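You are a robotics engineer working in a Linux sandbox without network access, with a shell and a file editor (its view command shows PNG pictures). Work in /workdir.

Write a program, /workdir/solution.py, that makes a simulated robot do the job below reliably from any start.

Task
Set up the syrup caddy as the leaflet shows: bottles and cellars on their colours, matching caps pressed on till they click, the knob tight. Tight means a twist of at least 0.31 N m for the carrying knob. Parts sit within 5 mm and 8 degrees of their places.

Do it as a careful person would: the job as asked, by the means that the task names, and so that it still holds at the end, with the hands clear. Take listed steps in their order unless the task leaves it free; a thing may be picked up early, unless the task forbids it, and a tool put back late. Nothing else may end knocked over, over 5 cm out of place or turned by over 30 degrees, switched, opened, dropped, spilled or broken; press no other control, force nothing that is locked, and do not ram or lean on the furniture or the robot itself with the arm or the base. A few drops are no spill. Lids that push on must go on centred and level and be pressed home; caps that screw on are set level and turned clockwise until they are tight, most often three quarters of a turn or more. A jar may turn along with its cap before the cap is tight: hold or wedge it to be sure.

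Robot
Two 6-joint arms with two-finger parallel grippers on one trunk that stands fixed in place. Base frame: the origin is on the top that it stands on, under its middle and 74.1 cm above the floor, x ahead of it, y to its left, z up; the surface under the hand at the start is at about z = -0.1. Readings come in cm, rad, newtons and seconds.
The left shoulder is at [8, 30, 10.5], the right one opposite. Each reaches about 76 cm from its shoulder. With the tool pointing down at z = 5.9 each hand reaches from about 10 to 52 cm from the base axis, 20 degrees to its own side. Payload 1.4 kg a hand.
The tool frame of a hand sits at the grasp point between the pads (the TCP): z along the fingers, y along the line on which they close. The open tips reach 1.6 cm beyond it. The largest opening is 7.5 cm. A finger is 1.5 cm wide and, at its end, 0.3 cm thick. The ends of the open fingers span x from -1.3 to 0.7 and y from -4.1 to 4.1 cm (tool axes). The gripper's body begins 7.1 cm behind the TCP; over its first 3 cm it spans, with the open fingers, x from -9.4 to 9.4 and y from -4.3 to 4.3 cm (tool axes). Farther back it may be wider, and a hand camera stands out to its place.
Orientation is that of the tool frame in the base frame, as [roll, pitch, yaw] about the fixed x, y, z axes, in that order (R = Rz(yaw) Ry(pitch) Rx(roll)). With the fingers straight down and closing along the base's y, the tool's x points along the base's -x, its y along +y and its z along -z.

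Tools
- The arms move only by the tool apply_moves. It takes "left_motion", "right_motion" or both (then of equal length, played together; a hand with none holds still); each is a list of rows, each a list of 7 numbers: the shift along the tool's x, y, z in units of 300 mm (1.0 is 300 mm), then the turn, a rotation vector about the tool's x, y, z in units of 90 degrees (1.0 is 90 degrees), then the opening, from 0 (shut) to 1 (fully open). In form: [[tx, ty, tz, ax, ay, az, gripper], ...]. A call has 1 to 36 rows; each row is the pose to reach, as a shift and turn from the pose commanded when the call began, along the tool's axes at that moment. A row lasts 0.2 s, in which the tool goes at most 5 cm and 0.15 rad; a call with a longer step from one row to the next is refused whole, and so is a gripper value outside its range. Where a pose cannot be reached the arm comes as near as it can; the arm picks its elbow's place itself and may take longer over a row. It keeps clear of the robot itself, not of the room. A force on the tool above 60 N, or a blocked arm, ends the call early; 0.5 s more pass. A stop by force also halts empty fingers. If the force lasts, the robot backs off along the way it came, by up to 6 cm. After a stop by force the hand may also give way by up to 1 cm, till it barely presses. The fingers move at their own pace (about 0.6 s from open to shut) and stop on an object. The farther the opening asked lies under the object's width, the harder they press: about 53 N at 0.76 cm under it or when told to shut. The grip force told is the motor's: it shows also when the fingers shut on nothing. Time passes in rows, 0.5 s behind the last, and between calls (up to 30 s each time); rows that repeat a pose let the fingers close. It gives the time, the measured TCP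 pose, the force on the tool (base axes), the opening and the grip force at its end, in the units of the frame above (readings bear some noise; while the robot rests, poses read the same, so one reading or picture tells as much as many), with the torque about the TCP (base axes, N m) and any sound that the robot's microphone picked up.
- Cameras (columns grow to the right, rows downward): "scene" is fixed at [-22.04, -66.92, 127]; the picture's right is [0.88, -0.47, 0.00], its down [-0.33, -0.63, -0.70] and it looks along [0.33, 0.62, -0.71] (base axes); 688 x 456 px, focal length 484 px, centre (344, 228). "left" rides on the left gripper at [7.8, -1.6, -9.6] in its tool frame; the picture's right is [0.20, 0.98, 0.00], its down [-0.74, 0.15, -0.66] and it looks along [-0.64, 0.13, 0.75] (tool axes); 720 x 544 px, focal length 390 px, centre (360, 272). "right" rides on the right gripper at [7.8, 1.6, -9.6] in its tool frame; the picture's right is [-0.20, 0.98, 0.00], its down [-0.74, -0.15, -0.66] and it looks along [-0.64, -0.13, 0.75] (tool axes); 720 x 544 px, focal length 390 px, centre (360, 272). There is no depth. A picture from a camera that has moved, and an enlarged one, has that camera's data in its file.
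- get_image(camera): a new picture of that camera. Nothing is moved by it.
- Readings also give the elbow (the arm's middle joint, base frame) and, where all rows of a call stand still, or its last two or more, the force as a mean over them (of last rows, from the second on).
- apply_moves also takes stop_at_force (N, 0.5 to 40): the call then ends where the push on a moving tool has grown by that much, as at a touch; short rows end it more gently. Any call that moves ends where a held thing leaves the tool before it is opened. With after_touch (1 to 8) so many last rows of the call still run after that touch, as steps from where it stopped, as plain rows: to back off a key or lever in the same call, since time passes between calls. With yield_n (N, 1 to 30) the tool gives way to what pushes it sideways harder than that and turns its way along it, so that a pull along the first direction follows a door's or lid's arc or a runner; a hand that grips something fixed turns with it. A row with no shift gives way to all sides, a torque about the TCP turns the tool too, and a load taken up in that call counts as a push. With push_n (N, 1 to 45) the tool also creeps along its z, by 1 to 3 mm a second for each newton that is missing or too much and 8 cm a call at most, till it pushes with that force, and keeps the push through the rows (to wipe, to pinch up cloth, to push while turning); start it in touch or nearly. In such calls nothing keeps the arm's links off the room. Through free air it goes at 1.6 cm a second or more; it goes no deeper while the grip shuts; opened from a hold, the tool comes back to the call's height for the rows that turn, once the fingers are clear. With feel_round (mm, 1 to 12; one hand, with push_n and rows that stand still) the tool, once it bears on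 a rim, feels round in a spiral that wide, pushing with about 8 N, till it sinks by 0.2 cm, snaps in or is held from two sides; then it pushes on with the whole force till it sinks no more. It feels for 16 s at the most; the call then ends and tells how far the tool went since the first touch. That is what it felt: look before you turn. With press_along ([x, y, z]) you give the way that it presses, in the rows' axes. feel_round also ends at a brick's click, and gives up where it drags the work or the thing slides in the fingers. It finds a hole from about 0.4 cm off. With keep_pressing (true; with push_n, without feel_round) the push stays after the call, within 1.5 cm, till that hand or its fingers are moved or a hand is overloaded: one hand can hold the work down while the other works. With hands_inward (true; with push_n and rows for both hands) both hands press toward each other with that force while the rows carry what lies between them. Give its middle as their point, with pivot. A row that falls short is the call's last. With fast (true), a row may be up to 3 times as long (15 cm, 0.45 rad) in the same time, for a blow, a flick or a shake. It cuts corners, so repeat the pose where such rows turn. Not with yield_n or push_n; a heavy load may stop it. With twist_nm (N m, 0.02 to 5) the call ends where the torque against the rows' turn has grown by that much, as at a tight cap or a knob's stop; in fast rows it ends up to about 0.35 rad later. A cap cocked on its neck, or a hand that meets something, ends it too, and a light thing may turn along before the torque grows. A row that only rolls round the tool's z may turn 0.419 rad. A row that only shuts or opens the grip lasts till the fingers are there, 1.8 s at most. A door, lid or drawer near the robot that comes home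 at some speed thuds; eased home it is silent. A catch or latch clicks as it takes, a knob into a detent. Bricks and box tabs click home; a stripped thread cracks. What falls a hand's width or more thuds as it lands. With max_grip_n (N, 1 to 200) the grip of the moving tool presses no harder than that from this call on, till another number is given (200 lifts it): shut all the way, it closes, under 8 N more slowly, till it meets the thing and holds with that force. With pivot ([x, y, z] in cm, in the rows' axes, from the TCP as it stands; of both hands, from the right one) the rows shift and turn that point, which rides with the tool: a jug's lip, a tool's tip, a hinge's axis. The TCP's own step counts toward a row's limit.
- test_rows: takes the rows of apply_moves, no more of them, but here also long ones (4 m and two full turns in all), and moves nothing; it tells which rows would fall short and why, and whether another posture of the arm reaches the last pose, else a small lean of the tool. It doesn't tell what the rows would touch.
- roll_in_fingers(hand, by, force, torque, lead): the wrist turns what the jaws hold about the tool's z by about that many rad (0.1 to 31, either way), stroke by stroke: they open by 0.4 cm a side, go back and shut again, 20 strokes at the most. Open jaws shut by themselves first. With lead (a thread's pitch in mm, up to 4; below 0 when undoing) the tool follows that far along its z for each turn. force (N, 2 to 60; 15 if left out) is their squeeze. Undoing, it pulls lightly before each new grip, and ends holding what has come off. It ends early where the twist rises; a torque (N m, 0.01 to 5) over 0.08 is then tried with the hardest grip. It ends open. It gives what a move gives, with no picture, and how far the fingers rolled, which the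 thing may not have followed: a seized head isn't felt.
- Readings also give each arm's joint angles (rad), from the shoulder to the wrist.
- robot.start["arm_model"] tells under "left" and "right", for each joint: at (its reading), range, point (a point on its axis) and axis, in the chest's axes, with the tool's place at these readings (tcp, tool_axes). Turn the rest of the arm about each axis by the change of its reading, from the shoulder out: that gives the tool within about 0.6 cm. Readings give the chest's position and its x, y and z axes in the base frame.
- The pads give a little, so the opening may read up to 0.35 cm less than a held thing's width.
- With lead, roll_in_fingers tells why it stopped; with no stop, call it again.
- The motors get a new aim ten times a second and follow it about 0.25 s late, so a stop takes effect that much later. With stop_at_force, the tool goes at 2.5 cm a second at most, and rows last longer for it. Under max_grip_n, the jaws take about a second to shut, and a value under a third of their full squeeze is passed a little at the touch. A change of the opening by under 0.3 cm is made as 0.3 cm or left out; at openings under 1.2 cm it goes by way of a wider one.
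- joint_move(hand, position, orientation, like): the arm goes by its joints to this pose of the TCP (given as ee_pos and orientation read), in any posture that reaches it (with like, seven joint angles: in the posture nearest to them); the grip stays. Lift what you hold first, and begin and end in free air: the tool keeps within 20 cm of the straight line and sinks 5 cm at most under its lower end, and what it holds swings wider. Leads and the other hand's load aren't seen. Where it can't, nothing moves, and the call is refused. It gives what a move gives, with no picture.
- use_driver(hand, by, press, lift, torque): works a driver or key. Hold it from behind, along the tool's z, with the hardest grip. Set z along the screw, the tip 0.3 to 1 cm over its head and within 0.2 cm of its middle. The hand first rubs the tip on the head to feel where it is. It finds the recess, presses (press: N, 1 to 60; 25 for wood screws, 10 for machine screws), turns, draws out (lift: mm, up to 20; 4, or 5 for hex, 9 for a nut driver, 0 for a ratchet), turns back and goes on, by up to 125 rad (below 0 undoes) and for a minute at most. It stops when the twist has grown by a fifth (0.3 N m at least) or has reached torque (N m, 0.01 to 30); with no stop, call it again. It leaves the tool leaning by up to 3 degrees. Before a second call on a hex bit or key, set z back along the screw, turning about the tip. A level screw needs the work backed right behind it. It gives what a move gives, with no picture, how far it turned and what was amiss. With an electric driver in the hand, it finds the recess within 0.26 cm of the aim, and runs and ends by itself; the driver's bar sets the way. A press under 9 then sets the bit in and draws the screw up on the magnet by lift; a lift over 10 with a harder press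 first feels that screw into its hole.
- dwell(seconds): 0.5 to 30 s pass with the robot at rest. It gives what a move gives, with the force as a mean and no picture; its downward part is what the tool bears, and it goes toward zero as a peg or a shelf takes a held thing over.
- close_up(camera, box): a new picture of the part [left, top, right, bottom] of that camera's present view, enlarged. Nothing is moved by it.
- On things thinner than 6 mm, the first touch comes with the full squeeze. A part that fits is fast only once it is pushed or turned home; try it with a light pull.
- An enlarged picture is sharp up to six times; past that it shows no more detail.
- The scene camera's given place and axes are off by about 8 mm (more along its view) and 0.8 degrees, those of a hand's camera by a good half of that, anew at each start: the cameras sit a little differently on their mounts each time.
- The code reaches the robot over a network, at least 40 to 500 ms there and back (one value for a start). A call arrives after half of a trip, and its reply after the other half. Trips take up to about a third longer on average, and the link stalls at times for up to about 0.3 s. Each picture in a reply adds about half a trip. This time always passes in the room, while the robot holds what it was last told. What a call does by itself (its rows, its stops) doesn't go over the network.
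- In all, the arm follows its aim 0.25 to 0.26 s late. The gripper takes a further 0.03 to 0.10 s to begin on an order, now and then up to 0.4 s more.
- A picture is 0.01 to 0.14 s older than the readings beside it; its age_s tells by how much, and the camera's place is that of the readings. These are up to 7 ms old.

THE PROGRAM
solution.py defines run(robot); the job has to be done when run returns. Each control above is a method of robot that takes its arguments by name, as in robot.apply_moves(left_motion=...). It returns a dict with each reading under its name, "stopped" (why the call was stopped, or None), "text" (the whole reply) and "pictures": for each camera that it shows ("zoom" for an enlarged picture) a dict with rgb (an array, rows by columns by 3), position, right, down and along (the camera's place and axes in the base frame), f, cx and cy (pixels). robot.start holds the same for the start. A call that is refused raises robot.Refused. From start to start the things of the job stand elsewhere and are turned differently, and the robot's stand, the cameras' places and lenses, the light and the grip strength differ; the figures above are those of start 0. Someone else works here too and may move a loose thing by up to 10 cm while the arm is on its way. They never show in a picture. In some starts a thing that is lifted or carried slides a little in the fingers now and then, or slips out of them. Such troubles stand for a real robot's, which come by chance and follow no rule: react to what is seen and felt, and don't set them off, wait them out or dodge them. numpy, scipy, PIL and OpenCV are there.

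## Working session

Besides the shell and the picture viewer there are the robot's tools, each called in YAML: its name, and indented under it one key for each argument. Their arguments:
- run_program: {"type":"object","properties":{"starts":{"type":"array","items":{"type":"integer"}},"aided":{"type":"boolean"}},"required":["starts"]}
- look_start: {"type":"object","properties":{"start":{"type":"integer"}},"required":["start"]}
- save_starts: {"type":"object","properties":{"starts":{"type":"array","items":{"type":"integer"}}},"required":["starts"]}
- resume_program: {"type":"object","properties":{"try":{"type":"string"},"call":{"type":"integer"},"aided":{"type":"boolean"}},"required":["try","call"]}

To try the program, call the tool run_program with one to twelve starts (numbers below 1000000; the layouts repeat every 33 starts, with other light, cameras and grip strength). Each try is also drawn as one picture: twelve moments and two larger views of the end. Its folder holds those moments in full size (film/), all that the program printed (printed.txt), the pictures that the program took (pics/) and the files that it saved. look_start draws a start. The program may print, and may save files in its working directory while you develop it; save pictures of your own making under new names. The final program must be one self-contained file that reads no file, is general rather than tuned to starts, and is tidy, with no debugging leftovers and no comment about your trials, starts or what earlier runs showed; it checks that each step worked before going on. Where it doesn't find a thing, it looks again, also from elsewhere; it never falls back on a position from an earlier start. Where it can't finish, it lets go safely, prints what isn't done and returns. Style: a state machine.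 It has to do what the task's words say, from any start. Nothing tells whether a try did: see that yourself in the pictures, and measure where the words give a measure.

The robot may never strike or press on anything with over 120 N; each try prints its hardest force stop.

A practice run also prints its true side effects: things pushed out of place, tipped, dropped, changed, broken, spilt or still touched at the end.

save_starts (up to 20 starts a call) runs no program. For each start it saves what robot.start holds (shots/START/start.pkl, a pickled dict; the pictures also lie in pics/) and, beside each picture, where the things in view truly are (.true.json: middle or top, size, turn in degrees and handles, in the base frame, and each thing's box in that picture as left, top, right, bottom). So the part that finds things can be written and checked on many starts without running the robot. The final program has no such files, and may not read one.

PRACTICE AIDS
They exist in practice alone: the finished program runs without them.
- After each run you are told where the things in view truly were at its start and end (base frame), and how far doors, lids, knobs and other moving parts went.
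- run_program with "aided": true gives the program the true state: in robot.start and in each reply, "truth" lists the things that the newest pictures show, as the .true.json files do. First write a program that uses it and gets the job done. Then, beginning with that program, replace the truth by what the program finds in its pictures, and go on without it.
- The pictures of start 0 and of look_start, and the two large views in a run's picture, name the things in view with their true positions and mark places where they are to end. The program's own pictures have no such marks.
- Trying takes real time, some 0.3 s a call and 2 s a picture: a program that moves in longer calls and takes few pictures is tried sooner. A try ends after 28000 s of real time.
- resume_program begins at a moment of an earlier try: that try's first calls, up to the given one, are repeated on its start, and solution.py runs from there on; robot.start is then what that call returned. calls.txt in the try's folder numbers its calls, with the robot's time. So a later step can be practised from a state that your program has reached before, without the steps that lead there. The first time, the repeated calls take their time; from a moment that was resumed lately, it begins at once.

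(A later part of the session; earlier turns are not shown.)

```bash
cd /workdir/dev; cat p6_plan.py
```

```text
from p5_arm import *  # DEV


# ---------------------------------------------------------------- planning

class Step:
    """One part of the leaflet: its seat in the frame of the part that takes it, and how it gets there."""

    def __init__(self, name, mate, seat, gates, play, grips, slide=0.0, finish=None):
        self.name, self.mate, self.seat = name, mate, shift(*seat)
        # The heights over the seat at which it meets its mate, and at which it has only so much play.
        self.mouth, self.gate, self.play = gates[0] - seat[2], gates[-1] - seat[2], play
        self.grips = grips      # height and width of each way to hold it, and the side if that matters
        self.slide = slide      # how far it may slide down the post by itself
        self.finish = finish    # how it is fastened on its seat: "screw" or "press"


POST = (POST_TOP, POST_SHOULDER)
SYRUPS = ("green", "blue", "red", "yellow")
STEPS = [
    Step("short spacer", "caddy", (0, 0, 0), POST, 0.06, [(1.6, 2.6), (2.1, 2.6)], slide=7.0),
    Step("guide plate", "caddy", (0, 0, SHORT_SPACER), POST, 0.04, [(2.0, 2.6)], slide=4.0),
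    *[Step(colour + " cellar", "guide plate", (*SPOTS[colour], -SHORT_SPACER), [PLATE_THICKNESS], 0.12,
           [(4.9, 3.0), (6.6, 2.85)]) for colour in ("black", "white")],
    Step("long spacer", "caddy", (0, 0, SHORT_SPACER + PLATE_HUB), POST, 0.06, [(4.5, 2.6)], slide=2.0),
    Step("knob", "caddy", (0, 0, KNOB_SEAT), [POST_TOP], 0.06, [(2.7, 3.6)], finish="screw"),
    *[Step(colour + " bottle", "guide plate", (*SPOTS[colour], -SHORT_SPACER), [PLATE_THICKNESS, -0.1], 0.1,
           [(6.0, 4.6), (9.1, 2.95)]) for colour in SYRUPS],
    *[Step(colour + " cap", colour + " bottle", (0, 0, CAP_SEAT), [BOTTLE_HEIGHT], 0.08,
           [(1.2, 3.8), (1.6, 3.8)], finish="press") for colour in SYRUPS],
    Step("sign", "caddy", (0, SLOT_Y, 0), [SLOT_TOP], 0.08, [(6.2, 0.4, 0), (6.9, 0.4, 0), (6.2, 6.0, 90)]),
]

HOVER = 1.0         # how far over its first gate a part is lined up
SLACK = 1.5         # how much wider than a part the fingers open
STROKE = 60 * DEG   # how far the knob is turned with one grip
SIGN_LEAN = 7 * DEG
WRIST_MOTOR = np.array([-6.6, 0.0, 0.0])    # how far it stands out from the wrist's centre
CAMERA_BACK = np.array([1.2, 0.0, -3.4])    # how far the camera reaches back from its lens


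def grip_pose(height, yaw, tilt, short):
    """The tool in the frame of a thing that it holds at this height, with the pads so far short of its axis."""
    return turn(2, yaw) @ shift(x=-short * np.sign(tilt), z=height) @ hand_turn(0, tilt) @ shift(*-PAD)


class Grasp:
    """How an arm takes a part and sets it in: the tool's poses in the part's frame and in its seat's."""

    def __init__(self, score, arm=None, width=None, taking=None, setting=None, clear=None, slide=None):
        self.score, self.arm, self.width, self.taking, self.setting = score, arm, width, taking, setting
        self.clear = clear      # the rise that takes the open fingers clear of the part
        self.slide = slide      # the height over the seat at which the fingers have to let go
        self.relay = None       # where the part is to be set down on the way, for another grasp
        self.tried = []         # where it was to be set down before


def capsule(a, b, radius):
    """An obstacle round a stretch: the corners of its box, and a function for the distance from it."""
    return np.minimum(a, b) - radius, np.maximum(a, b) + radius, lambda points: from_stretch(points, a, b) - radius


def column(pose, radius, top):
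    """The room round a pose where a thing may be. It counts as a narrow gap, so that an arm can get out of it."""
    def distance(points):
        away = np.maximum(np.linalg.norm(points[:, :2] - pose[:2, 3], axis=1) - radius, points[:, 2] - top)
        return np.maximum(away, 0.94 + 0.06 * away)

    return np.r_[pose[:2, 3] - radius, 0], np.r_[pose[:2, 3] + radius, top], distance


def outside(edges, points):
    """How far the points lie outside a convex outline on the table."""
    return (points[:, :2] @ edges[:, :2].T + edges[:, 2]).max(1)


def body(shape, pose):
    """A shape as an obstacle."""
    corners = apply(pose, shape.corners)
    return corners.min(0), corners.max(0), lambda points: shape.distance(apply(inverse(pose), points))


class Planner:
    """Finds postures and paths that keep clear of the things, the other arm and what stands round them."""

    FAR = 4.0       # clearances beyond this are all alike

    def __init__(self, scene, arms, start):
        self.scene, self.arms = scene, arms
        self.random = np.random.default_rng(0)
        self.views = {arm: View(start["pictures"][arm.hand]) for arm in arms}
        # Until the table is surveyed the hands stay high and near: planes, with the allowed side positive.
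        self.walls = np.array([(0, 0, 1, -16.5), (-1, 0, 0, 42), (0, -1, 0, 46), (0, 1, 0, 48)], float)
        self.footprints = collections.defaultdict(list)     # where things have stood, by the rim of their tray
        self.stands = collections.defaultdict(list)         # the poses in which round parts stood there
        self.trays, self.bare = {}, []                      # the trays' outlines; other points of the ground
        self.yard = None                                    # the outline round the arms' feet and all the things
        self.parked = {}                                    # the posture in which each arm waits
        self.barred = {arm: [] for arm in arms}             # postures at which an arm was stopped on its way
        self.failed = collections.defaultdict(list)         # for each step, the grasps that ran into trouble

    def fence(self):
        """Keep to the room over the things: the leaflet stands behind them, and anything may lie beside them."""
        for thing in self.scene.resting():
            corners = apply(thing.pose, thing.shape.corners)
            strayed = not thing.placed and (thing.pose[2, 3] < TRAY_FLOOR / 2 or thing.toppled())
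            rim = None if thing.placed or strayed or thing.pose[2, 3] > thing.rest + 0.6 else thing.rim
            self.footprints[rim].extend(corners[:, :2])
            if strayed:
                self.bare.append(np.r_[corners[:, :2].mean(0), corners[:, 2].min()])
            elif rim and not thing.shape.symmetry and not self.trays:
                self.stands[rim].append(upright(thing.pose, TRAY_FLOOR))
        everything = np.vstack(list(self.footprints.values()))
        behind = [np.r_[-x, -y, 0.36, 2.5 - offset] / 1.06 for x, y, offset in ConvexHull(everything).equations if x > 0.8]
        self.walls = np.array(behind + [(0, -1, 0, max(46, everything[:, 1].max() + 14)),
                                        (0, 1, 0, max(48, 16 - everything[:, 1].min()))])
        self.trays = {rim: ConvexHull(points).equations for rim, points in self.footprints.items() if rim}
        self.yard = ConvexHull(np.vstack([everything] + [arm.chain.foot[:2] for arm in self.arms])).equations

    def ground(self, points):
        """How high the ground may be: a tray's floor among its things, its rim round them, cloths farther out."""
        if self.yard is None:
            return 0.0
        heights = [np.interp(outside(edges, points), (0.1, 0.7, 5, 12), (TRAY_FLOOR, rim, rim, 5))
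                   for rim, edges in self.trays.items()]
        heights += [np.interp(np.hypot(*(points - spot).T[:2]), (5, 13), (spot[2], 5)) for spot in self.bare]
        return np.min(heights + [np.interp(outside(self.yard, points), (0, 7), (max(TRAY_RIMS), 5))], 0)

    def obstacles(self, ignore):
        """The walls, the ground and the things; a thing that is not where it was may be anywhere near there."""
        far = np.full(3, 999)
        found = [(-far, far, lambda points: (self.walls[:, :3] @ points.T + self.walls[:, 3:]).min(0)),
                 (-far, np.r_[far[:2], 3], lambda points: points[:, 2] - self.ground(points) + 0.6)]
        found += [body(thing.shape, thing.pose) for thing in self.scene.resting() if thing is not ignore]
        found += [column(thing.last_seen, 10 + thing.shape.high[0], thing.shape.high[2] + 1.5)
                  for thing in self.scene.missing() if thing.last_seen is not None]
        return found + [column(thing.pose, 10 + thing.shape.high[0], thing.shape.high[2] + thing.pose[2, 3])
                        for thing in self.scene.assembly() if self.scene.adrift]

    def robot_parts(self, arm, parked):
        """The trunk, the arms' feet and the other arm, each with the berth that the robot gives it."""
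        found = [capsule((0, 0, 0), (-20, 0, 50), 5.3), capsule((0, 0, 0), (0, 0, 0), 7.3)]
        for other in self.arms:
            foot = other.chain.foot
            found += [capsule(foot + (0, -9, 0.3), foot + (0, 9, 0.3), 5.1),
                      capsule(foot, foot + 9 * UP, 5.0 if other is arm else 7.0)]
            if other is not arm:
                *joints, tool = other.chain.frames(self.parked[other] if parked else other.aim)
                at = [frame[:3, 3] for frame in joints] + list(apply(tool, [(-3.5, 0, -6), (8.6, 0, -10.5)]))
                found += [capsule(at[0], at[1], 10.5), capsule(at[1], at[2], 10.0), capsule(at[2], at[3], 8.0),
                          capsule(at[3], at[5], 5.5), capsule(at[4], at[4], 11.0),
                          capsule(at[3], apply(joints[3], WRIST_MOTOR), 7.0)]
        return found

    def hand(self, arm, opening, spacing):
        """Spheres (x, y, z, radius) in the tool frame that cover the hand with its motor, camera and load."""
        skin = hand_shape(round(opening or max(arm.width(), arm.opening), 1)).skin(spacing)
        if arm.load and not opening:
            skin = np.vstack([skin, apply(arm.load_pose, arm.load.shape.skin(spacing))])
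        camera = apply(arm.model.mount, (0, 0, -1.1))
        return np.vstack([np.linspace((-4.4, 0, -10, 2.9), (-4.4, 0, -17.5, 2.9), 4), np.r_[camera, 1.9],
                          np.linspace((-1.5, 0, -12, 1), np.r_[camera, 1], 6), np.c_[skin, np.zeros(len(skin))]])

    def gaps(self, frames, hand, obstacles):
        """The least gaps between the obstacles and the forearm, wrist and hand."""
        elbow, pitch, centre = (frame[:, :3, 3] for frame in frames[1:4])
        points = np.hstack([apply(frames[4], hand[:, :3]), np.linspace(pitch, elbow, 6, False, axis=1),
                            np.linspace(centre, pitch, 2, False, axis=1),
                            apply(frames[3], [WRIST_MOTOR / 2, WRIST_MOTOR])])
        radii, gaps = np.r_[hand[:, 3], np.full(10, 3.8)], np.full(len(points), self.FAR)
        planar = points.swapaxes(1, 2).copy()
        lows, highs = planar - (radii + self.FAR), planar + (radii + self.FAR)
        low, high = lows.min(2), highs.max(2)
        for lowest, highest, distance in obstacles:
            poses = np.flatnonzero(((low < highest) & (high > lowest)).all(1))
            near = ((lows[poses] < highest[:, None]) & (highs[poses] > lowest[:, None])).all(1)
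            if near.any():
                away = np.full(near.shape, np.inf)
                away[near] = distance(points[poses][near])
                gaps[poses] = np.minimum(gaps[poses], (away - radii).min(1))
        return gaps

    def own_gaps(self, arm, q, opening=None):
        """The least gaps to the robot itself, which goes by its readings. The wrist cannot pass over the foot."""
        frames, hand = arm.chain.frames(q), self.hand(arm, opening, 3.0)
        upper_arm = from_stretch(apply(frames[4], hand[:, :3]), frames[0][:, None, :3, 3], frames[1][:, None, :3, 3])
        shoulder = np.linalg.norm(apply(frames[4], arm.model.mount[:3, 3] + CAMERA_BACK) - frames[0][:, :3, 3], axis=1)
        ahead = (turn(2, -q[:, 0]) @ shift(*-arm.chain.foot) @ frames[3])[:, 0, 3]
        return np.min([self.gaps(frames, hand, self.robot_parts(arm, parked=bool(opening))),
                       (upper_arm - hand[:, 3]).min(1) - 4.4, shoulder - 5.7, ahead]
                      + [0.25 * joint_distance(q, barred) for barred in self.barred[arm]], 0)

    def clearance(self, arm, q, opening=None, ignore=None):
        """The least gap round the arm at each of these joint angles.

        With an opening given, it is for a later time, when the hand is empty and the other arm is parked."""
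        hand, obstacles = self.hand(arm, opening, 1.1), self.obstacles(ignore)
        gaps = [np.minimum(self.gaps(arm.model.frames(batch), hand, obstacles), self.own_gaps(arm, batch, opening))
                for batch in np.array_split(np.reshape(q, (-1, 6)), np.size(q) // 900 + 1)]
        return np.concatenate(gaps).reshape(np.shape(q)[:-1])

    def rise(self, arm, height, pace=1.5):
        """Go straight up, as far as the joints and the robot's body allow; gives the reason if it was stopped."""
        path = arm.line(arm.model.tool(arm.aim), 0, height)
        path = path + arm.aim - path[0]
        room = np.c_[arm.model.room(path), self.own_gaps(arm, path) - 0.5]
        allowed = np.cumprod((room[1:] > np.minimum(room[0], 0)).all(1)).sum()
        return arm.play(arm.rows(path[:allowed + 1], pace))

    def route(self, arm, goal):
        """Joint angles from the arm's aim to the goal, or None. Free ways branch out from both ends till two meet."""
        ends = np.array([arm.aim, goal])
        least = self.clearance(arm, ends)
        least = np.minimum(0.8 * least, least - 0.1)

        def advance(way, q):
            """The way, carried on straight towards q for as long as it keeps its berth, which narrows at the ends."""
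            leg = np.linspace(way[-1], q, int(joint_distance(way[-1], q) / 1.5) + 2)[1:]
            for part in np.array_split(leg, len(leg) // 10 + 1):
                needed = (least + 0.02 * berth ** 2 * joint_distance(part[:, None], ends)).min(1)
                free = self.clearance(arm, part) >= np.minimum(needed, berth)
                way = np.vstack([way, part[:np.cumprod(free).sum()]])
                if not free.all():
                    break
            return way

        def branch(ways, q):
            stem = ways[joint_distance(np.array([way[-1] for way in ways]), q).argmin()]
            way = advance(stem, q)
            ways += [way] if len(way) > len(stem) else []
            return way

        trees, lifts = [[q[None]] for q in ends], [list(arm.line(arm.model.tool(q), 16, 4)[::4]) + [q] for q in ends]
        for k, berth in enumerate(np.repeat((2.2, 1.6, 1.0), (200, 400, 1200))):
            ways, lift = trees[k % 2], lifts[k % 2]
            near = ways[self.random.integers(len(ways))][-1] + self.random.normal(0, 8, 6) / JOINT_LEVERS
            own = branch(ways, arm.chain.within(lift.pop() if lift else near, 0.08))
            other = branch(trees[1 - k % 2], own[-1])
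            if (other[-1] == own[-1]).all():
                break
        else:
            return None
        path = np.vstack([own, other[-2::-1]])[::-1 if k % 2 else 1]
        for shares in [(0, 1), *np.sort(self.random.uniform(-0.2, 1.2, (min(3 * k, 80), 2)).clip(0, 1))]:
            a, b = np.round(np.multiply(shares, len(path) - 1)).astype(int)
            shortcut = advance(path[:a + 1], path[b])
            if (shortcut[-1] == path[b]).all():
                path = np.vstack([shortcut, path[b + 1:]])
        return path[1:]

    def try_travel(self, arm, goal):
        """Go to the goal if there is a way. An arm that is stopped backs off, and shuns that posture from then on."""
        start, path = arm.aim, self.route(arm, goal)
        if path is None:
            return False
        gaps = ndimage.minimum_filter1d(self.clearance(arm, path), 3)
        stop = arm.play(arm.rows(path, np.clip(1.3 * gaps, 1.0, 4.0)))
        if stop and not (arm.load and arm.dropped()):
            self.barred[arm].append(arm.aim)
            self.scene.adrift |= bool(self.trays and arm.reply["stopped"])
            gone = joint_distance(path, arm.aim).argmin()
            arm.play(arm.rows(np.vstack([start, path[:gone]])[:-6:-1], 1.0))
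        if stop:
            raise Trouble(stop)
        if np.abs(arm.lag()).max() > arm.FREE_LAG:
            trace("LAGS", arm.lag() / DEG)  # DEV
            arm.restate_aim()
            arm.move([goal], 1.0)
        return True

    def travel(self, arm, goal):
        if arm.chain.room(goal) < -0.02 or not self.try_travel(arm, goal):
            raise Trouble("there is no free way for the %s arm" % arm.hand)

    def park(self, arm):
        """Draw the arm back and swing it out of the other one's way."""
        outward = np.sign(arm.chain.foot[1]) * np.linspace(50, -20, 8) * DEG
        poses = shift(*arm.chain.foot) @ turn(2, outward) @ shift(19, 0, 23) @ hand_turn(0, 25 * DEG)
        postures = arm.chain.solve(poses)
        self.parked[arm] = postures[np.minimum(self.clearance(arm, postures), 2.5).argmax()]
        if np.abs(self.parked[arm] - arm.aim).max() > 0.1:
            self.travel(arm, self.parked[arm])
        if arm.astray:
            arm.restate_aim()

    def sight(self, arm, cameras, points, distance, normal=UP):
        """How well each camera pose shows each point of a surface, as far as the hand leaves the view free."""
        view, local = self.views[arm], apply(inverse(cameras), points)
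        free = view.free((hand_shape(round(arm.width(), 1)), inverse(arm.model.eye()), 0.4))
        uv = np.clip(view.project(local), 0, view.size - 1).astype(int)
        shown = free[uv[..., 1], uv[..., 0]] * view.inside(uv, 15)
        away = np.linalg.norm(local, axis=-1)
        steep = np.abs((cameras[:, None, :3, 3] - points) @ normal) / away
        return shown * np.minimum(distance / away, 1) ** 2 * np.clip(steep / 0.7, 0, 1) ** 2

    def look(self, arm, points, weights, distance, earlier, normal=UP):
        """Take a shot of as much of the points as can be, from another side than the earlier shots."""
        postures = self.random.uniform((-1.9, -1.2, 0.5, 0.6, -1.0, -1.9), (1.9, 1.0, 2.6, 1.45, 1.0, 1.9), (90000, 6))
        tools = arm.chain.forward(postures + arm.model.errors[:6])
        within = ((tools[:, :, 3] @ self.walls.T).min(1) > 3.5) & (np.abs(tools[:, 2, 3] - 19) < 11)
        postures, cameras = postures[within], tools[within] @ arm.model.mount
        merit = 1 - 0.0012 * joint_distance(postures, arm.aim)
        for shot in earlier:
            apart = (cameras - shot.camera()) ** 2
            merit *= 1 - 0.35 * (np.exp(-apart[:, :, 3].sum(1) / 200) + np.exp(-apart[:, :, :3].sum((1, 2)) / 2))
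        some = points[self.random.choice(len(points), 24, p=weights / weights.sum())]
        order = np.argsort(-merit * self.sight(arm, cameras, some, distance, normal).sum(1))[:300]
        order = order[(self.clearance(arm, postures[order]) > 2.2) & (arm.model.room(postures[order]) > 0.03)][:25]
        cameras = arm.model.tool(postures[order]) @ arm.model.eye()
        scores = [merit[k] * (sight * self.scene.unhidden(camera[:3, 3], points)) @ weights
                  for k, camera, sight in zip(order, cameras, self.sight(arm, cameras, points, distance, normal))]
        for k in np.argsort(scores)[::-1][:3]:
            if scores[k] > 0 and self.try_travel(arm, postures[order[k]]):
                return arm.shoot()
        raise Trouble("the %s hand's camera cannot get a view" % arm.hand)

    def rate(self, arm, poses, heights, opening, thing):
        """How well the open hand can stand at each height over each pose."""
        q = arm.model.joints_for(shift(z=heights) @ poses[..., None, :, :])
        room = arm.model.room(q)
        gaps, usable = np.full(room.shape, -9.0), room.min(-1) > 0.02
        if usable.any():
            gaps[usable] = self.clearance(arm, q[usable], opening, thing)
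        return (np.interp(gaps, (-9, 0.2, 0.3, 0.7, 1.5), (-99, -10, -2, -0.4, 0)) + 3 * np.minimum(room - 0.12, 0)
                + 0.7 * np.minimum(q[..., 2] + arm.chain.bend - 0.9, 0) - np.abs(q[..., 4:]) @ (0.3, 0.04))

    def firmness(self, arm, poses, opening):
        """How well the soft arm can press down at each pose, for which it has to aim far beyond it."""
        q, score = arm.model.joints_for(poses).reshape(-1, 6), 0
        for force in (20, 32, 45):
            aims = arm.pressing(q, force)
            spare = np.min([self.own_gaps(arm, aims, opening) / 20, arm.chain.room(aims) + 0.04,
                            arm.MOST_LAG - np.abs(aims - q).max(1)], 0)
            score += np.interp(spare, (0.0, 0.06), (-1.3, 0))
        return score.reshape(poses.shape[:-2])

    def screened(self, arm, poses, point):
        """How much the things on the caddy stand between the hand's camera, at each pose, and a point."""
        cameras = apply(poses, arm.model.mount[:3, 3])[..., None, :]
        sight = point + np.linspace(0.15, 0.8, 8)[:, None] * (cameras - point)
        gaps = [thing.shape.distance(apply(inverse(thing.pose), sight)) for thing in self.scene.assembly()]
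        return np.interp(np.min(gaps, (0, -1)), (0, 1.5), (0.8, 0))

    def grasp(self, step, thing, seat):
        """The best way to take a thing and set it on this seat."""
        best = Grasp(-99)
        tilts, short, rock = np.arange(-40, 54, 4) * DEG, 0.0, 0.0
        awkward = np.interp(tilts / DEG, (-40, -12, -4, 10, 52), (3.0, 1.5, 0.25, 0.0, 0.75))
        if thing.toppled():     # a flat part is taken with the very tips; a round one rocks upright by itself
            tilts = np.outer((-1, 1), np.arange(-27, 29, 5) * DEG + (lean_of(thing.pose) + lean_of(seat)) / 2).ravel()
            short, awkward = max(1.0 - thing.shape.high[1], 0), 0 * tilts
            rock = np.sign(tilts) * 10 * DEG * seat[2, 2] * (not thing.shape.symmetry)
        symmetry = 2 * np.pi if thing.placed else thing.shape.symmetry
        for (rank, (height, width, *side)), arm in itertools.product(enumerate(step.grips), self.arms):
            if best.score > -0.5 * rank:
                break
            yaws = (side[0] + np.array([0, 180]) if side else np.arange(0, 360, 7.5)) * DEG
            grips = grip_pose(height, yaws, tilts[:, None], short)
            sets = grip_pose(height, yaws, (tilts - rock)[:, None], short)
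            clear = thing.shape.high[2] - height + 2.0
            heights = np.linspace(0, step.mouth + HOVER, int(step.mouth / 1.5) + 3)
            taking = self.rate(arm, thing.pose @ grips, np.linspace(0, clear, 4), width + SLACK, thing).min(-1)
            if taking.max() < max(best.score, -9):
                continue
            setting = self.rate(arm, seat @ sets, heights, width + SLACK, thing)
            setting = np.minimum.accumulate(setting[..., ::-1], -1)[..., ::-1] - 0.08 * heights
            setting = setting[..., heights <= step.slide]
            slides, setting = heights[setting.argmax(-1)], setting.max(-1)
            if step.finish == "screw":
                setting = np.min([np.roll(setting, k, 1) for k in range(round(STROKE / yaws[1]) + 1)], 0)
            if step.finish == "press":
                setting += self.firmness(arm, seat @ grips, width) * (1.0 if thing.placed else 0.3)
            if step.seat[:2, 3].any() and not thing.placed:
                lined_up = shift(z=heights[-1]) @ seat
                setting -= self.screened(arm, lined_up @ grips, apply(lined_up, thing.shape.middle))
            for failed in self.failed[step.name]:
                taking -= 0.7 * (failed.arm is arm) * np.exp(-((grips - failed.taking) ** 2).sum((2, 3)) / 0.4)
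                setting -= 0.7 * (failed.arm is arm) * np.exp(-((grips - failed.setting) ** 2).sum((2, 3)) / 0.4)
            scores = taking[:, :, None] + setting[:, None, :] - awkward[:, None, None] - 0.5 * rank
            if symmetry:
                scores -= 99 * (np.abs(wrap(yaws[:, None] - yaws, symmetry)) > 0.01)
            t, a, b = np.unravel_index(scores.argmax(), scores.shape)
            if scores[t, a, b] > best.score:
                best = Grasp(scores[t, a, b], arm, width, grips[t, a], sets[t, b], clear, slides[t, b])
                best.note = '%s rank %d score %.2f tilt %d take %.2f set %.2f slide %.1f' % (arm.hand, rank, best.score, round(tilts[t] / DEG), taking[t, a], setting[t, b], slides[t, b])  # DEV
        return best

    def fits(self, thing, pose):
        """Whether a part has room at this pose, on its tray's floor or on the bare table well away from the trays."""
        corners = apply(pose, thing.shape.skin(1.1))
        away = {rim: outside(edges, corners) for rim, edges in self.trays.items()}
        level = away[thing.rim].max() < 0.3 if corners[:, 2].min() > TRAY_FLOOR / 2 else np.min([*away.values()]) > 6
        return level and all(other.shape.distance(apply(inverse(other.pose), corners)).min() > 1.2
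                             for other in self.scene.resting() if other is not thing)

    def free_spots(self, thing):
        """Places to stand a part: where others stood on its tray, and on the table in front of the caddy."""
        table = np.array(list(itertools.product(np.arange(17, 45, 3), np.arange(-40, 41, 4), [0.0])))
        away = np.min([outside(edges, table) for edges in self.trays.values()], 0)
        merit = np.minimum(away, 12) - 0.4 * np.linalg.norm(table - self.scene.caddy.pose[:3, 3] + (15, 0, 0), axis=1)
        spots = [shift(*table[k]) for k in np.argsort(-merit) if outside(self.yard, table[[k]]) < 0]
        spots = list(itertools.islice((spot for spot in spots if self.fits(thing, spot)), 4))
        self.bare += [spot[:3, 3] for spot in spots]
        return [pose for pose in self.stands[thing.rim] if self.fits(thing, pose)] + spots

    def landing(self, grasp, spot, tool):
        """A spot for the part in the fingers, with the tool's pose for it: these, unless they are hard to get to."""
        arm, thing = grasp.arm, grasp.arm.load
        corners = apply(spot, thing.shape.corners)
        turns = turn(2, np.arange(0, 360, 15) * DEG) @ shift(*-corners[:, :2].mean(0), -corners[:, 2].min())
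        motions = [place @ turned for place in self.free_spots(thing) for turned in turns]
        motions = np.array([np.eye(4)] + [motion for motion in motions if self.fits(thing, motion @ spot)])
        scores = self.rate(arm, motions @ tool, np.arange(4.0), grasp.width + SLACK, thing).min(-1)
        scores[0] += 3
        for tried in grasp.tried:
            scores -= 5 * (np.linalg.norm((motions @ spot - tried)[:, :2, 3], axis=1) < 2)
        motion = motions[scores.argmax()]
        trace("landing", scores.argmax(), scores.max(), scores[0], (motion @ spot)[:3, 3])  # DEV
        grasp.tried.append(motion @ spot)
        return motion @ spot, motion @ tool

    def relay(self, step, thing, spot):
        """The best way to take a thing and set it down at this pose."""
        if not self.fits(thing, spot):
            return Grasp(-99)
        grips = step.grips[-1:] if thing.shape.symmetry else step.grips
        if thing.toppled():
            grips = grips[:1] + [(height, *grips[0][1:]) for height in np.arange(grips[0][0] - 1.5, 1.4, -1.5)]
        grasp = self.grasp(Step(step.name, None, (0, 0, 0), [1.0], 0.0, grips), thing, spot)
        grasp.relay = spot
        return grasp

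    def ways(self, thing):
        """The poses by which a part may go on, None being its seat. A round one that has toppled is first stood up."""
        flat, toppled = bool(thing.shape.symmetry), thing.toppled()
        if flat or not toppled:
            yield [None]
        if thing.placed or flat and not toppled:
            return
        spots, turns = self.free_spots(thing), turn(2, np.arange(0, 180 if flat else 1, 22.5) * DEG)
        for spot, turned in itertools.product(spots, turns):
            yield [spot @ turned] if toppled else [spot, None]
        for spot, yaw, turned in itertools.product(spots if toppled else [], (270, 225, 315, 180, 0), turns[::2]):
            yield [spot @ turn(2, yaw * DEG) @ thing.lying(), spot @ turned]

    def plan(self, step, thing):
        """The first grasp of a good way for a part."""
        seat = thing.pose if thing.placed else self.scene.things[step.mate].pose @ step.seat
        best, mark = Grasp(-7), thing.mark
        for stops in self.ways(thing):
            grasps = []
            for stop in stops:
                grasps.append(self.grasp(step, thing, seat) if stop is None else self.relay(step, thing, stop))
                grasps[0].score = min(grasps[0].score, grasps[-1].score - 1.5 * (len(stops) - 1))
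                if stop is None or grasps[0].score < best.score:
                    break
                thing.rests_at(stop, 0.1, 1)
            best, thing.mark = max(best, grasps[0], key=lambda grasp: grasp.score), mark
            if best.score > -3:
                break
        if not best.arm:
            raise Trouble("no hand can take the %s to its place" % thing.name)
        return best
```

```bash
cd /workdir/dev; cat p4_scene.py; cat devtools.py judge.py tr.sh
```

```text
from p3_calib import *  # DEV


# --------------------------------------------------------------- the scene

class Thing:
    """One part of the caddy. Its landmark is None while it is held or not found."""

    def __init__(self, name, shape, rest=TRAY_FLOOR, unevenness=(0.03, 0.15)):
        self.name, self.shape, self.rest, self.unevenness = name, shape, rest, unevenness
        self.rim = TRAY_RIMS[not name.endswith(("cap", "bottle", "cellar"))]
        self.wobble = 2.5 if name == "sign" else 0.5    # by how many degrees it may lean on its seat
        self.parts = [self]                         # the things that it is made of
        self.mark, self.held = None, False
        self.last_seen = None                       # where it was when it got lost
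        self.placed, self.fastened = False, False   # on the caddy; screwed tight or clicked home there

    @property
    def pose(self):
        return self.mark.pose

    def rests_at(self, pose, shifted, turned, unevenness=None):
        """From now on it is expected at the pose, give or take so many cm and degrees on the level."""
        height, lean = unevenness or self.unevenness
        self.mark = Landmark(pose, level_spread(pose, (shifted, shifted, height), (lean, lean, turned)))
        self.held = False

    def toppled(self):
        return lean_of(self.pose) > 45 * DEG

    def lying(self, lean=90):
        """Its pose when it has toppled so far, with its middle over the origin."""
        T = turn(0, lean * DEG) @ shift(*-self.shape.middle)
        return shift(z=-apply(T, self.shape.corners)[:, 2].min()) @ T

    def lose(self, pose):
        self.mark, self.held, self.placed, self.last_seen = None, False, False, pose


def make_things():
    """The caddy's base, its plate and the other parts, the easiest to tell apart first."""
    return ([Thing("caddy", caddy_shape(), BASE_HEIGHT, (0.02, 0.05)),
             Thing("guide plate", plate_shape(), TRAY_RIBS, (0.25, 2.0))]
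            + [Thing(colour + " cap", cap_shape(colour)) for colour in PAINT]
            + [Thing(colour + " bottle", bottle_shape(colour)) for colour in PAINT]
            + [Thing("knob", knob_shape()), Thing("sign", sign_shape(), unevenness=(0.05, 2.0)),
               Thing("short spacer", spacer_shape(SHORT_SPACER)), Thing("long spacer", spacer_shape(LONG_SPACER)),
               Thing("black cellar", cellar_shape()), Thing("white cellar", cellar_shape())])


class Chart:
    """What several shots show on level planes over the table."""

    STEP, CORNER, SIZE = 0.17, np.array([8.0, -66.0]), (330, 750)

    def __init__(self, shots):
        self.shots, self.maps = [(shot, shot.view.free(shot.own_hand())) for shot in shots], {}
        self.xy = np.moveaxis(np.indices(self.SIZE), 0, -1) * self.STEP + self.CORNER

    def blur(self, image, cm):
        return cv2.GaussianBlur(image, (0, 0), cm / self.STEP)

    def ring_response(self, image, r):
        """How well the image's edges run round each point at this radius."""
        dy, dx = np.gradient(self.blur(image, 0.7 * self.STEP), axis=(0, 1))
        power = (dx * dx + dy * dy).sum(-1) + (1.5 + 0.007 * image.sum(-1)) ** 2
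        offset = np.arange(-int(r / self.STEP) - 2, int(r / self.STEP) + 3)
        place = offset[None] + 1j * offset[:, None]
        ring = np.exp(-(np.abs(place) - r / self.STEP) ** 2 / 0.8)
        ring = ring / ring.sum() * np.exp(2j * np.angle(place))
        return (cv2.filter2D((dx * dx - dy * dy).sum(-1) / power, -1, ring.real)
                + cv2.filter2D(2 * (dx * dy).sum(-1) / power, -1, ring.imag))

    def response(self, image, paint, r):
        if paint in PAINT:
            return has_paint(image, *PAINT[paint]).astype(np.float32)
        if paint:
            grey = image.mean(-1)
            return np.clip(3 * (grey - self.blur(grey, 0.6)) / (grey + 30), 0, 1)
        return self.ring_response(image, r)

    def clue_map(self, clue):
        if clue not in self.maps:
            paint, r, z = clue
            total, weights = np.zeros((2,) + self.SIZE, np.float32)
            for shot, free in self.shots:
                camera = shot.camera()
                xy = self.xy + r * unit(camera[:2, 3] - self.xy) if paint and r else self.xy
                unturn = inverse(camera)
                points = xy @ unturn[:3, :2].T + unturn[:3, 2] * z + unturn[:3, 3]
                uv = shot.view.project(points).astype(np.float32)
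                pixel = (points * points).sum(-1) / (shot.view.f * max(camera[2, 3] - z, 1.0))
                weight = cv2.remap(free, uv, None, cv2.INTER_LINEAR) * np.minimum(0.15 / pixel, 1) ** 2
                if weight.max() < 0.1:
                    continue
                part = ndimage.find_objects((weight > 0.03).astype(int))[0]
                image = shot.view.sample(uv[part])
                if min(image.shape[:2]) > 8:
                    total[part] += weight[part] * cv2.dilate(self.response(image, paint, r), np.ones((3, 3)))
                    weights[part] += weight[part]
            mean = total / (weights + 0.15)
            if paint:
                mean = self.blur(mean ** 2, 0.2) - self.blur(mean ** 2, 2.0) if r else self.blur(mean ** 2, 0.7)
            self.maps[clue] = mean
        return self.maps[clue]

    def candidates(self, clues, symmetry, z, taken=(), count=8):
        """The most likely poses of a thing with these clues that stands at this height, outside the taken circles."""
        best, heading = np.full(self.SIZE, -1.0, np.float32), np.zeros(self.SIZE)
        for yaw in np.arange(0, max(symmetry, 0.01), 3 * DEG):
            score = 0
            for (paint, r, height), at in clues:
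                row, column = apply(turn(2, yaw), at)[:2] / self.STEP
                score += cv2.warpAffine(self.clue_map((paint, r, round(z + height, 2))),
                                        np.array([[1, 0, -column], [0, 1, -row]]), self.SIZE[::-1])
            heading[score > best], best = yaw, np.maximum(best, score)
        poses = []
        for centre, radius in taken:
            best[np.linalg.norm(self.xy - centre, axis=-1) < radius] = -1
        for _ in range(count):
            k = np.unravel_index(best.argmax(), self.SIZE)
            if best[k] > 0.12 * len(clues):
                poses.append(shift(*self.xy[k], z) @ turn(2, heading[k]))
            best[np.linalg.norm(self.xy - self.xy[k], axis=-1) < 1.5] = -1
        return poses


class Scene:
    """The things on the table, kept up to date from the shots."""

    GOOD, FAIR = 0.55, 0.4      # the share of a shape's edges that has to show: anywhere, and where it is expected

    def __init__(self, start):
        self.calibration = Calibration(start)
        things = make_things()
        self.things = {thing.name: thing for thing in things}
        self.caddy, self.plate = things[:2]
        self.caddy.placed, self.caddy.rim = True, None
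        self.adrift = False     # the caddy, with all on it, is not where it was

    def resting(self):
        return [thing for thing in self.things.values() if thing.mark]

    def missing(self):
        return [thing for thing in self.things.values() if not thing.mark and not thing.held]

    def assembly(self):
        return [thing for thing in self.resting() if thing.placed]

    def whole(self):
        """The caddy and all on it, as one thing."""
        shape = Group([(thing.shape, inverse(self.caddy.pose) @ thing.pose) for thing in self.assembly()])
        whole = Thing("caddy", shape, BASE_HEIGHT, self.caddy.unevenness)
        whole.parts = self.assembly()
        return whole

    def blockers(self, shot, skip=(), extra=()):
        unturn = inverse(shot.camera())
        return [shot.own_hand(), *extra] + [(thing.shape, unturn @ thing.pose, 0.12)
                                            for thing in self.resting() if thing not in skip]

    def unhidden(self, eye, points):
        """Which points are not behind any thing; points within a thing count as its own."""
        clear = np.ones(len(points), bool)
        for thing in self.resting():
            local = apply(inverse(thing.pose), np.vstack([points, eye]))
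            clear &= ~thing.shape.hides(local[-1], local[:-1], 0.0) | (thing.shape.distance(local[:-1]) < 0.05)
        return clear

    def match(self, shot, thing, pose, covariance, reach, extra=()):
        """Fit a thing near a pose (in the table's frame); None if too little of it can show there."""
        view, shape = shot.view, thing.shape
        level, pose = inverse(pose) @ shift(*pose[:3, 3]), inverse(shot.camera()) @ pose
        distance = np.linalg.norm(apply(pose, shape.middle))
        if distance > 55 or not view.inside(view.project(apply(pose, shape.corners))).any():
            return None
        blockers = self.blockers(shot, thing.parts, extra)
        if len(view.outline(shape, pose, blockers)) < 30:
            return None
        step = max(2.0 * distance / view.f, reach / 8)
        yaw = min(3 * np.sqrt(covariance[5, 5]), 0.2) if shape.symmetry else 0
        offsets = level @ grid(step, reach, reach, yaw=yaw, lever=shape.high[:2].max()) @ inverse(level)
        fit = view.locate(shape, pose, blockers, covariance, offsets, step)
        return fit if fit.seen >= 25 else None

    def follow(self, shot, extra=()):
        """Find the caddy and all on it as one body, so that its hidden parts keep up when it has slid; then each."""
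        old, whole = self.caddy.pose, self.whole()
        stayed = self.match(shot, whole, old, spread(0.03, 0.1), 0.0, extra)
        slid = self.match(shot, whole, old, spread((0.6, 0.6, 0.05), (0.15, 0.15, 3)), 1.2, extra)
        trace("follow", *[f and (f.seen, round(float(f.quality), 2), to_vector(inverse(old) @ shot.camera() @ f.pose) / np.r_[1, 1, 1, DEG, DEG, DEG]) for f in (stayed, slid)])  # DEV
        if stayed and slid and slid.seen > 100 and slid.quality > max(0.5, stayed.quality):
            motion = upright(shot.camera() @ slid.pose, 0) @ inverse(upright(old, 0))
            if np.linalg.norm(apply(motion @ old - old, whole.shape.corners), axis=1).max() > 0.3:
                trace("SLID")  # DEV
                self.unsettle(motion=motion)
        return self.observe(shot, self.assembly(), extra)

    def observe(self, shot, things=None, extra=()):
        """Find known things in a shot and learn from them; gives the fits of those that should show."""
        fits, accepted = {}, {}
        for thing in self.resting() if things is None else things:
            doubt = self.calibration.doubt(shot, thing.mark)
            reach = np.clip(2.5 * np.sqrt(doubt[0, 0] + doubt[1, 1]) + 0.2, 0.35, 1.5)
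            fit = self.match(shot, thing, thing.pose, doubt + spread((0.15, 0.15, 0.02), 0.15), reach, extra)
            if fit is None:
                continue
            fits[thing] = fit
            if fit.quality > self.GOOD:
                expected = inverse(shot.camera()) @ thing.pose
                moved = np.linalg.norm((inverse(expected) @ fit.pose)[:2, 3]) > 0.2
                if moved and self.calibration.surprise(fit, expected, doubt) > 30:
                    trace("renewed", thing.name, (inverse(expected) @ fit.pose)[:3, 3], fit.quality)  # DEV
                    if fit.quality < 0.7 or fit.seen < 50:
                        continue
                    thing.rests_at(thing.pose, 0.5, 3)
                accepted[thing.mark] = fit
        self.calibration.add(shot, accepted)
        return fits

    def review(self, fits, wanted=None):
        """Give up the places of things that should show in a shot and do not; True if all is as it was."""
        lost = [thing for thing, fit in fits.items() if not thing.placed
                and (fit.quality < 0.45 if thing is wanted else fit.quality < 0.3 and fit.seen > 60)]
        for thing in lost:
            thing.lose(thing.pose)
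        members = [fit for thing, fit in fits.items() if thing.placed]
        seen = sum(fit.seen for fit in members)
        self.adrift |= sum(fit.seen * fit.quality for fit in members) < 0.45 * seen - 15
        trace("review", [(t.name, f.seen, round(float(f.quality), 2)) for t, f in fits.items() if f.quality < 0.6], seen, seen and sum(fit.seen * fit.quality for fit in members) / seen)  # DEV
        return not self.adrift and not lost

    def support(self, thing, pose, shots):
        """How well the shots bear out that the thing is at about this pose, and the pose they give."""
        height, lean = thing.unevenness
        covariance = level_spread(pose, (0.5, 0.5, height + 0.15), (lean + 0.5, lean + 0.5, 3))
        fits = [(shot, self.match(shot, thing, pose, covariance, 0.6)) for shot in shots]
        fits = [(shot.camera() @ fit.pose, fit) for shot, fit in fits if fit]
        weights = np.array([fit.seen * fit.quality ** 3 for _, fit in fits])
        if weights.sum() < 1:
            return 0.0, pose
        mean = weights @ np.array([to_vector(inverse(pose) @ place) for place, _ in fits]) / weights.sum()
        score = weights.sum() / (sum(fit.seen * fit.quality ** 2 for _, fit in fits) + 10)
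        if any(clue[0] in PAINT for clue, _ in thing.shape.clues):
            paint = np.concatenate([fit.paint for _, fit in fits])
            score *= min(1.0, 2.5 * paint.sum() / (len(paint) + 8))
        return score, pose @ from_vector(mean)

    def find(self, thing, chart):
        """Search the chart for a thing; gives its pose or None."""
        taken = [(other.pose[:2, 3], other.shape.high[:2].min() + min(thing.shape.high[1], 1.0))
                 for other in self.resting() if other not in thing.parts]
        shots = [shot for shot, _ in chart.shots]
        results = [(0.0, None, 0.0)]
        for z in dict.fromkeys([thing.rest] if thing.last_seen is None else [thing.rest, TRAY_FLOOR, 0.0]):
            for pose in chart.candidates(thing.shape.clues, thing.shape.symmetry, z, taken):
                if results[-1][0] < 0.72:
                    results.append((*self.support(thing, pose, shots), z))
        trace("find", thing.name, [(round(float(r[0]), 2), r[1][:2, 3].round(1).tolist()) for r in results[1:]])  # DEV
        score, pose, z = max(results, key=lambda result: result[0])
        if score < self.GOOD:
            return None
        pose = upright(pose, z)
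        on_its_head = 180 in thing.shape.leans and self.support(thing, pose @ thing.lying(180), shots)[0] > score
        return None if on_its_head else pose

    def find_over(self, thing, seat, height, shots):
        """Search the shots for a part on this seat or, less likely, up to so far over it; the sign may be cocked."""
        leans = (0, -8, 8, -16, 16, -24, 24) if thing.name == "sign" else [0]
        results = [self.support(thing, shift(z=z) @ seat @ turn(1, lean * DEG), shots[-6:])
                   for z in np.arange(0, height + 0.3, 0.5) for lean in leans]
        trace("over", thing.name, [(round(float(s), 2), (inverse(seat) @ p)[:3, 3].round(1).tolist(), round(lean_of(p) / DEG)) for s, p in sorted(results, key=lambda r: -r[0])[:4]])  # DEV
        score, pose = max(results, key=lambda result: result[0] + 0.1 * (result is results[0]))
        if score > self.FAIR:
            thing.rests_at(pose, 0.2, 2, (0.2, 2 * thing.wobble))
            for shot in shots:
                self.observe(shot, [thing])

    def find_toppled(self, thing, shots, centre, radius):
        """Search the last shots for a part that lies within this radius of a point."""
        tiles = [(x, y) for x, y in itertools.product(range(-24, 25, 8), repeat=2) if np.hypot(x, y) < radius]
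        fits, results = [], []
        for shot, tile, yaw, lean in itertools.product(shots[-3:], tiles, range(0, 360, 15), thing.shape.leans):
            pose = shift(*np.add(centre, tile), TRAY_FLOOR) @ turn(2, yaw * DEG) @ thing.lying(lean)
            fit = self.match(shot, thing, pose, level_spread(pose, (9, 9, 0.4), (4, 4, 8)), 4.0)
            if fit:
                fits.append((fit.quality * fit.seen / (fit.seen + 20), shot.camera() @ fit.pose))
        for _, pose in sorted(fits, key=lambda fit: -fit[0])[:15]:
            results.append(self.support(thing, self.support(thing, pose, shots)[1], shots))
        trace("toppled", thing.name, [(round(float(s), 2), p[:3, 3].round(1).tolist(), p[:3, 2].round(1).tolist()) for s, p in sorted(results, key=lambda r: -r[0])[:6]])  # DEV
        score, pose = max(results, key=lambda result: result[0], default=(0.0, None))
        if score > self.GOOD:
            thing.rests_at(self.read_sign(thing, pose, shots) if thing.name == "sign" else pose, 0.4, 4, (0.4, 4))
            for shot in shots:
                self.observe(shot, [thing])

    def read_sign(self, sign, pose, shots):
        """The pose of the lying sign, or that pose end for end: the one that has light gaps between the words."""
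        middle, lightness = shift(*sign.shape.middle), np.zeros(2)
        ways = middle @ turn(1, np.array([0, np.pi])) @ inverse(middle)
        for shot in shots:
            fit = self.match(shot, sign, pose, spread(0.3, 3), 0.5)
            if fit and fit.quality > self.GOOD:
                gaps = apply(fit.pose @ ways, WORD_GAPS)
                shown = np.all([shot.view.visible(points, self.blockers(shot)) for points in gaps], 0)
                lightness += shot.view.sample(shot.view.project(gaps)).mean(2) @ shown
                trace("reads", lightness)  # DEV
        return pose @ ways[lightness.argmax()]

    def sight_caddy(self, shot):
        """Find the bare caddy in one shot, however poorly the arm is known, and learn from it."""
        caddy, view, camera = self.caddy, shot.view, shot.camera()
        best = Fit(None)
        for pose in Chart([shot]).candidates(caddy.shape.clues, 2 * np.pi, BASE_HEIGHT, count=3):
            fit = Fit(inverse(camera) @ pose)
            for reach in (22, 12, 5):
                fit = view.fit(caddy.shape, fit.pose, [shot.own_hand()], spread(3, 8), reach=reach)
            best = fit if fit.seen >= 100 and fit.quality > best.quality else best
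        trace("sight caddy", best.quality, best.seen)  # DEV
        if best.quality < 0.65 or lean_of(camera @ best.pose) > 15 * DEG:
            return False
        if not caddy.mark or self.calibration.surprise(best, inverse(camera) @ caddy.pose,
                                                       self.calibration.doubt(shot, caddy.mark)) > 30:
            trace("new caddy mark", (camera @ best.pose)[:3, 3])  # DEV
            caddy.rests_at(upright(camera @ best.pose, BASE_HEIGHT), 5, 15)
        self.calibration.add(shot, {caddy.mark: best})
        return True

    def find_assembly(self, shots):
        """Search the shots for the caddy with all that is on it."""
        pose = self.find(self.whole(), Chart(shots))
        self.adrift = pose is None
        if not self.adrift:
            trace("assembly", pose[:2, 3], yaw_of(pose) / DEG, true_of("caddy"))  # DEV
            self.unsettle(0.4, 3.0, pose @ inverse(upright(self.caddy.pose, BASE_HEIGHT)))
            for shot in shots:
                self.observe(shot, self.assembly())

    def find_load(self, shot, thing, pose):
        """Fit a held thing that was at this pose in the tool frame; it may have slid or swung between the pads."""
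        view, expected = shot.view, inverse(shot.model.eye()) @ pose
        firm = self.match(shot, thing, shot.camera() @ expected, spread(0.1, (0.7, 0.7, 1.5)), 0.4)
        if firm is None:
            return None
        x, _, z = -shot.model.tool(shot.q)[2, :3]
        pad = inverse(pose) @ shift(*PAD) @ turn(1, np.arctan2(x, z))     # its z points down, the way that things slide
        loose = adjoint(pad) @ spread((0.12, 0.1, 0.8), (0.7, 8.0, 1.5)) @ adjoint(pad).T
        offsets = pad @ grid(0.15, x=0.45, z=1.5, pitch=16 * DEG, lever=thing.shape.reach) @ inverse(pad)
        slid = view.locate(thing.shape, expected, self.blockers(shot), loose, offsets, 0.15)
        trace("in hand", *[(f.seen, round(float(f.quality), 2), to_vector(inverse(expected @ pad) @ f.pose @ pad) / np.r_[1, 1, 1, DEG, DEG, DEG]) for f in (firm, slid)], true_of(thing.name))  # DEV
        return slid if slid.seen > 0.6 * firm.seen and slid.quality > max(firm.quality + 0.08, self.GOOD) else firm

    def brightness(self, thing, shots):
        """How light the near side of a cellar looks."""
        levels = []
        for shot in shots:
            camera = shot.camera()
            bearing = np.arctan2(*(camera[:2, 3] - thing.pose[:2, 3])[::-1])
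            side = [(1.55 * np.cos(bearing + a), 1.55 * np.sin(bearing + a), z)
                    for a in (-0.6, -0.3, 0, 0.3, 0.6) for z in (1.5, 2.5, 3.5, 4.5)]
            points = apply(inverse(camera), thing.pose[:3, 3] + side)
            points = points[shot.view.visible(points, self.blockers(shot, [thing]))]
            if len(points):
                levels.extend(shot.view.sample(shot.view.project(points)[None])[0].mean(1))
        return np.median(levels) if levels else np.nan

    def search_table(self, things, shots):
        """Search the shots for things that are not known, and learn from those that are found."""
        chart, found = Chart(shots), []
        for thing in things:
            pose = self.find(thing, chart)
            if pose is not None:
                thing.rests_at(pose, 0.4, 3, None if thing.last_seen is None else (0.3, thing.unevenness[1] + 0.5))
                found.append(thing)
        dark, light = self.things["black cellar"], self.things["white cellar"]
        if (dark in found or light in found) and all(cellar.mark and not cellar.placed for cellar in (dark, light)):
            if self.brightness(dark, shots) > self.brightness(light, shots):
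                dark.mark, light.mark = light.mark, dark.mark
            trace("cellars", [self.brightness(t, shots) for t in (dark, light) if t.mark])  # DEV
        for shot in shots:
            self.observe(shot, found)

    def unsettle(self, shifted=0.12, turned=1.0, motion=np.eye(4)):
        """The caddy was touched: it and all on it may have moved a little, or by this motion."""
        for thing in self.assembly():
            thing.rests_at(motion @ thing.pose, shifted, turned, None if thing is self.caddy else (0.05, thing.wobble))
# development aids (not part of the final program)
import pickle, time as _time, builtins, io, base64, zlib, copy, sys, os
import numpy as np, cv2
np.set_printoptions(precision=2, suppress=True, linewidth=220)
_LOG=[]; _T0=_time.time(); _STATE={'t':0,'calls':0,'n':0,'truth':{},'file':None,'live':False}
def _fmt(a):
    if isinstance(a,(float,np.floating)): return '%.2f'%a
    return str(a)
def trace(*a):
    line='[%d|%.0f|%.0f] '%(_STATE['calls'],_STATE['t'],_time.process_time())+' '.join(map(_fmt,a))
    if _STATE['live']:
        with open('trace.txt','a') as f: f.write(line+'\n')
    else: print(line)
def heard(arm):
    r=arm.reply; _STATE['t']=r['t']
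    extra=[l for l in r['text'].split('\n') if l.strip() and not l.startswith(('left_','right_','chest','t:','stops so far','left joints allow','right joints allow'))]
    if extra: trace('   heard',extra)
def keep(arm,picture):
    _STATE['n']+=1
    d=dict(hand=arm.hand,aim=arm.aim,width=arm.width(),pic=dict(picture,rgb=cv2.imencode('.png',picture['rgb'])[1]),truth=copy.deepcopy(_STATE['truth']),
           load=arm.load and arm.load.name,load_pose=arm.load_pose,errors=arm.model.errors.copy(),mount=arm.model.mount)
    pickle.dump(d,open('shot_%03d.pkl'%_STATE['n'],'wb')); trace('shot',_STATE['n'],arm.hand)
NAMES={'caddy':'syrup caddy base','yellow bottle':'maple syrup bottle','red bottle':'cherry syrup bottle','blue bottle':'blueberry syrup bottle','green bottle':'apple syrup bottle',
 'white cellar':'small salt cellar','black cellar':'small pepper cellar','guide plate':'guide plate','short spacer':'short spacer','long spacer':'long spacer','sign':'hotcake sign','knob':'carrying knob',
 **{c+' cap':c+' pour cap' for c in('yellow','red','blue','green')}}
def true_of(name):
    t=_STATE['truth'].get(NAMES[name])
    if not t: return None
    p=np.array(t['centre'][:2]+[t['foot_top_z'][0]],float)
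    if name=='caddy':
        a=np.radians(t['yaw']); p[:2]-=0.8*np.array([-np.sin(a),np.cos(a)])
    return np.r_[p,t['yaw'],t['tilt']]
class Counting:
    def __init__(self,robot):
        self._r=robot; self.start=robot.start; self.Refused=robot.Refused; _STATE['live']=True; self._note(robot.start)
    def _note(self,r):
        for t in r.get('truth') or []:
            if 'size' in t: _STATE['truth'][t['name']]=t
    def __getattr__(self,name):
        if name.startswith('_'): raise AttributeError(name)
        def call(**kw):
            _STATE['calls']+=1; r=getattr(self._r,name)(**kw); self._note(r); return r
        return call
class _Pickler(pickle.Pickler):
    def persistent_id(self,o):
        if isinstance(o,Counting): return ('robot',)
        if isinstance(o,type) and _G.get(o.__name__) is o and o.__module__==_G['Job'].__module__: return ('class',o.__name__)
        if type(o).__name__=='View': return ('view',o.f,tuple(o.centre))
        if type(o).__name__=='Step': return ('step',o.name)
        if type(o).__name__=='Shape': return ('shape',self.shapes[id(o)])
def checkpoint(job,label):
    b=io.BytesIO(); p=_Pickler(b); p.shapes={id(t.shape):n for n,t in job.scene.things.items()}
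    for arm in job.arms: arm.reply={k:v for k,v in arm.reply.items() if k!='pictures'}
    if label=='next_step':
        for s in job.scene.calibration.shots: s.view=None
    p.dump((job,label,dict(_STATE))); open('ckpt_%04d.pkl'%_STATE['calls'],'wb').write(b.getvalue()); trace('=====',label,job.step and job.step.name)
    if label in('survey','report'):
        import resource; trace('memory',resource.getrusage(0).ru_maxrss/1024)
def restore(data,robot,g):
    class R: start=None
    shapes={t.name:t.shape for t in g['make_things']()}
    class U(pickle.Unpickler):
        def persistent_load(self,i):
            if i[0]=='robot': return robot
            if i[0]=='class': return g[i[1]]
            if i[0]=='view': return g['View'](dict(rgb=np.zeros((544,720,3),np.uint8),f=i[1],cx=i[2][0]+.5,cy=i[2][1]+.5))
            if i[0]=='step': return next(s for s in g['STEPS'] if s.name==i[1])
            return shapes[i[1]]
    job,label,state=U(io.BytesIO(data)).load(); state.pop('live'); _STATE.update(state)
    for t in job.scene.things.values(): t.wobble=2.5 if t.name=='sign' else .5
    job.planner.__dict__.setdefault('barred',{a:[] for a in job.arms})
    if not hasattr(job.planner,'yard'):
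        import collections; job.planner.yard=None
        if not hasattr(job.planner,'stands'): job.planner.stands=collections.defaultdict(list); job.planner.trays={}
        if job.planner.footprints: job.planner.fence()
    if job.grasp: job.grasp.__dict__.setdefault('tried',[])
    return job,label
_G=globals()
for _n in('trace','heard','keep','true_of','checkpoint'): setattr(builtins,_n,globals()[_n])
"""judge.py RUN : final errors by the last known truth (aided runs)"""
from mock import *
import sys,os
for d in sorted(glob.glob('/workdir/runs/%03d_start*'%int(sys.argv[1])),key=lambda d:int(d.split('start')[-1])):
    n=d.split('start')[-1]; last=sorted(glob.glob(d+'/ckpt_*'))[-1]; job,_=load_job('%s:%s'%(sys.argv[1],n),int(last[-8:-4]))
    c=true_of('caddy'); C=shift(c[0],c[1],c[2]+1.2)@turn(2,c[3]*DEG); out=[]
    for st in STEPS:
        k=st.name.split(); at=np.r_[SPOTS[k[0]],CAP_SEAT*(k[1]=='cap')] if k[0] in SPOTS else st.seat[:3,3]
        p=true_of(st.name); e=apply(inverse(C),p[:3])-at
        out.append((np.linalg.norm(e),p[4],st.name))
    print(n,'plate yaw',wrap(true_of('guide plate')[3]-c[3],180),' '.join('%s %.2f/%d'%(s,e,t) for e,t,s in sorted(out)[::-1] if e>.25 or t>2))
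#!/bin/bash
# tr.sh RUN START [from-pattern] : filtered trace
f=$(ls /workdir/runs/$(printf %03d $1)_start$2/trace.txt)
sed -n "/${3:-.}/,\$p" $f | grep -v -e '\] shot' -e settle -e 'stroke True' -e '===== \(next\|release\|insert\|check\|line\|press\)' -e 'review \[\]' | sed 's/np.float64//g; s/array//g; s/  */ /g; s/\([0-9]\.[0-9][0-9]\)[0-9]*/\1/g' | cut -c1-${W:-200}
```

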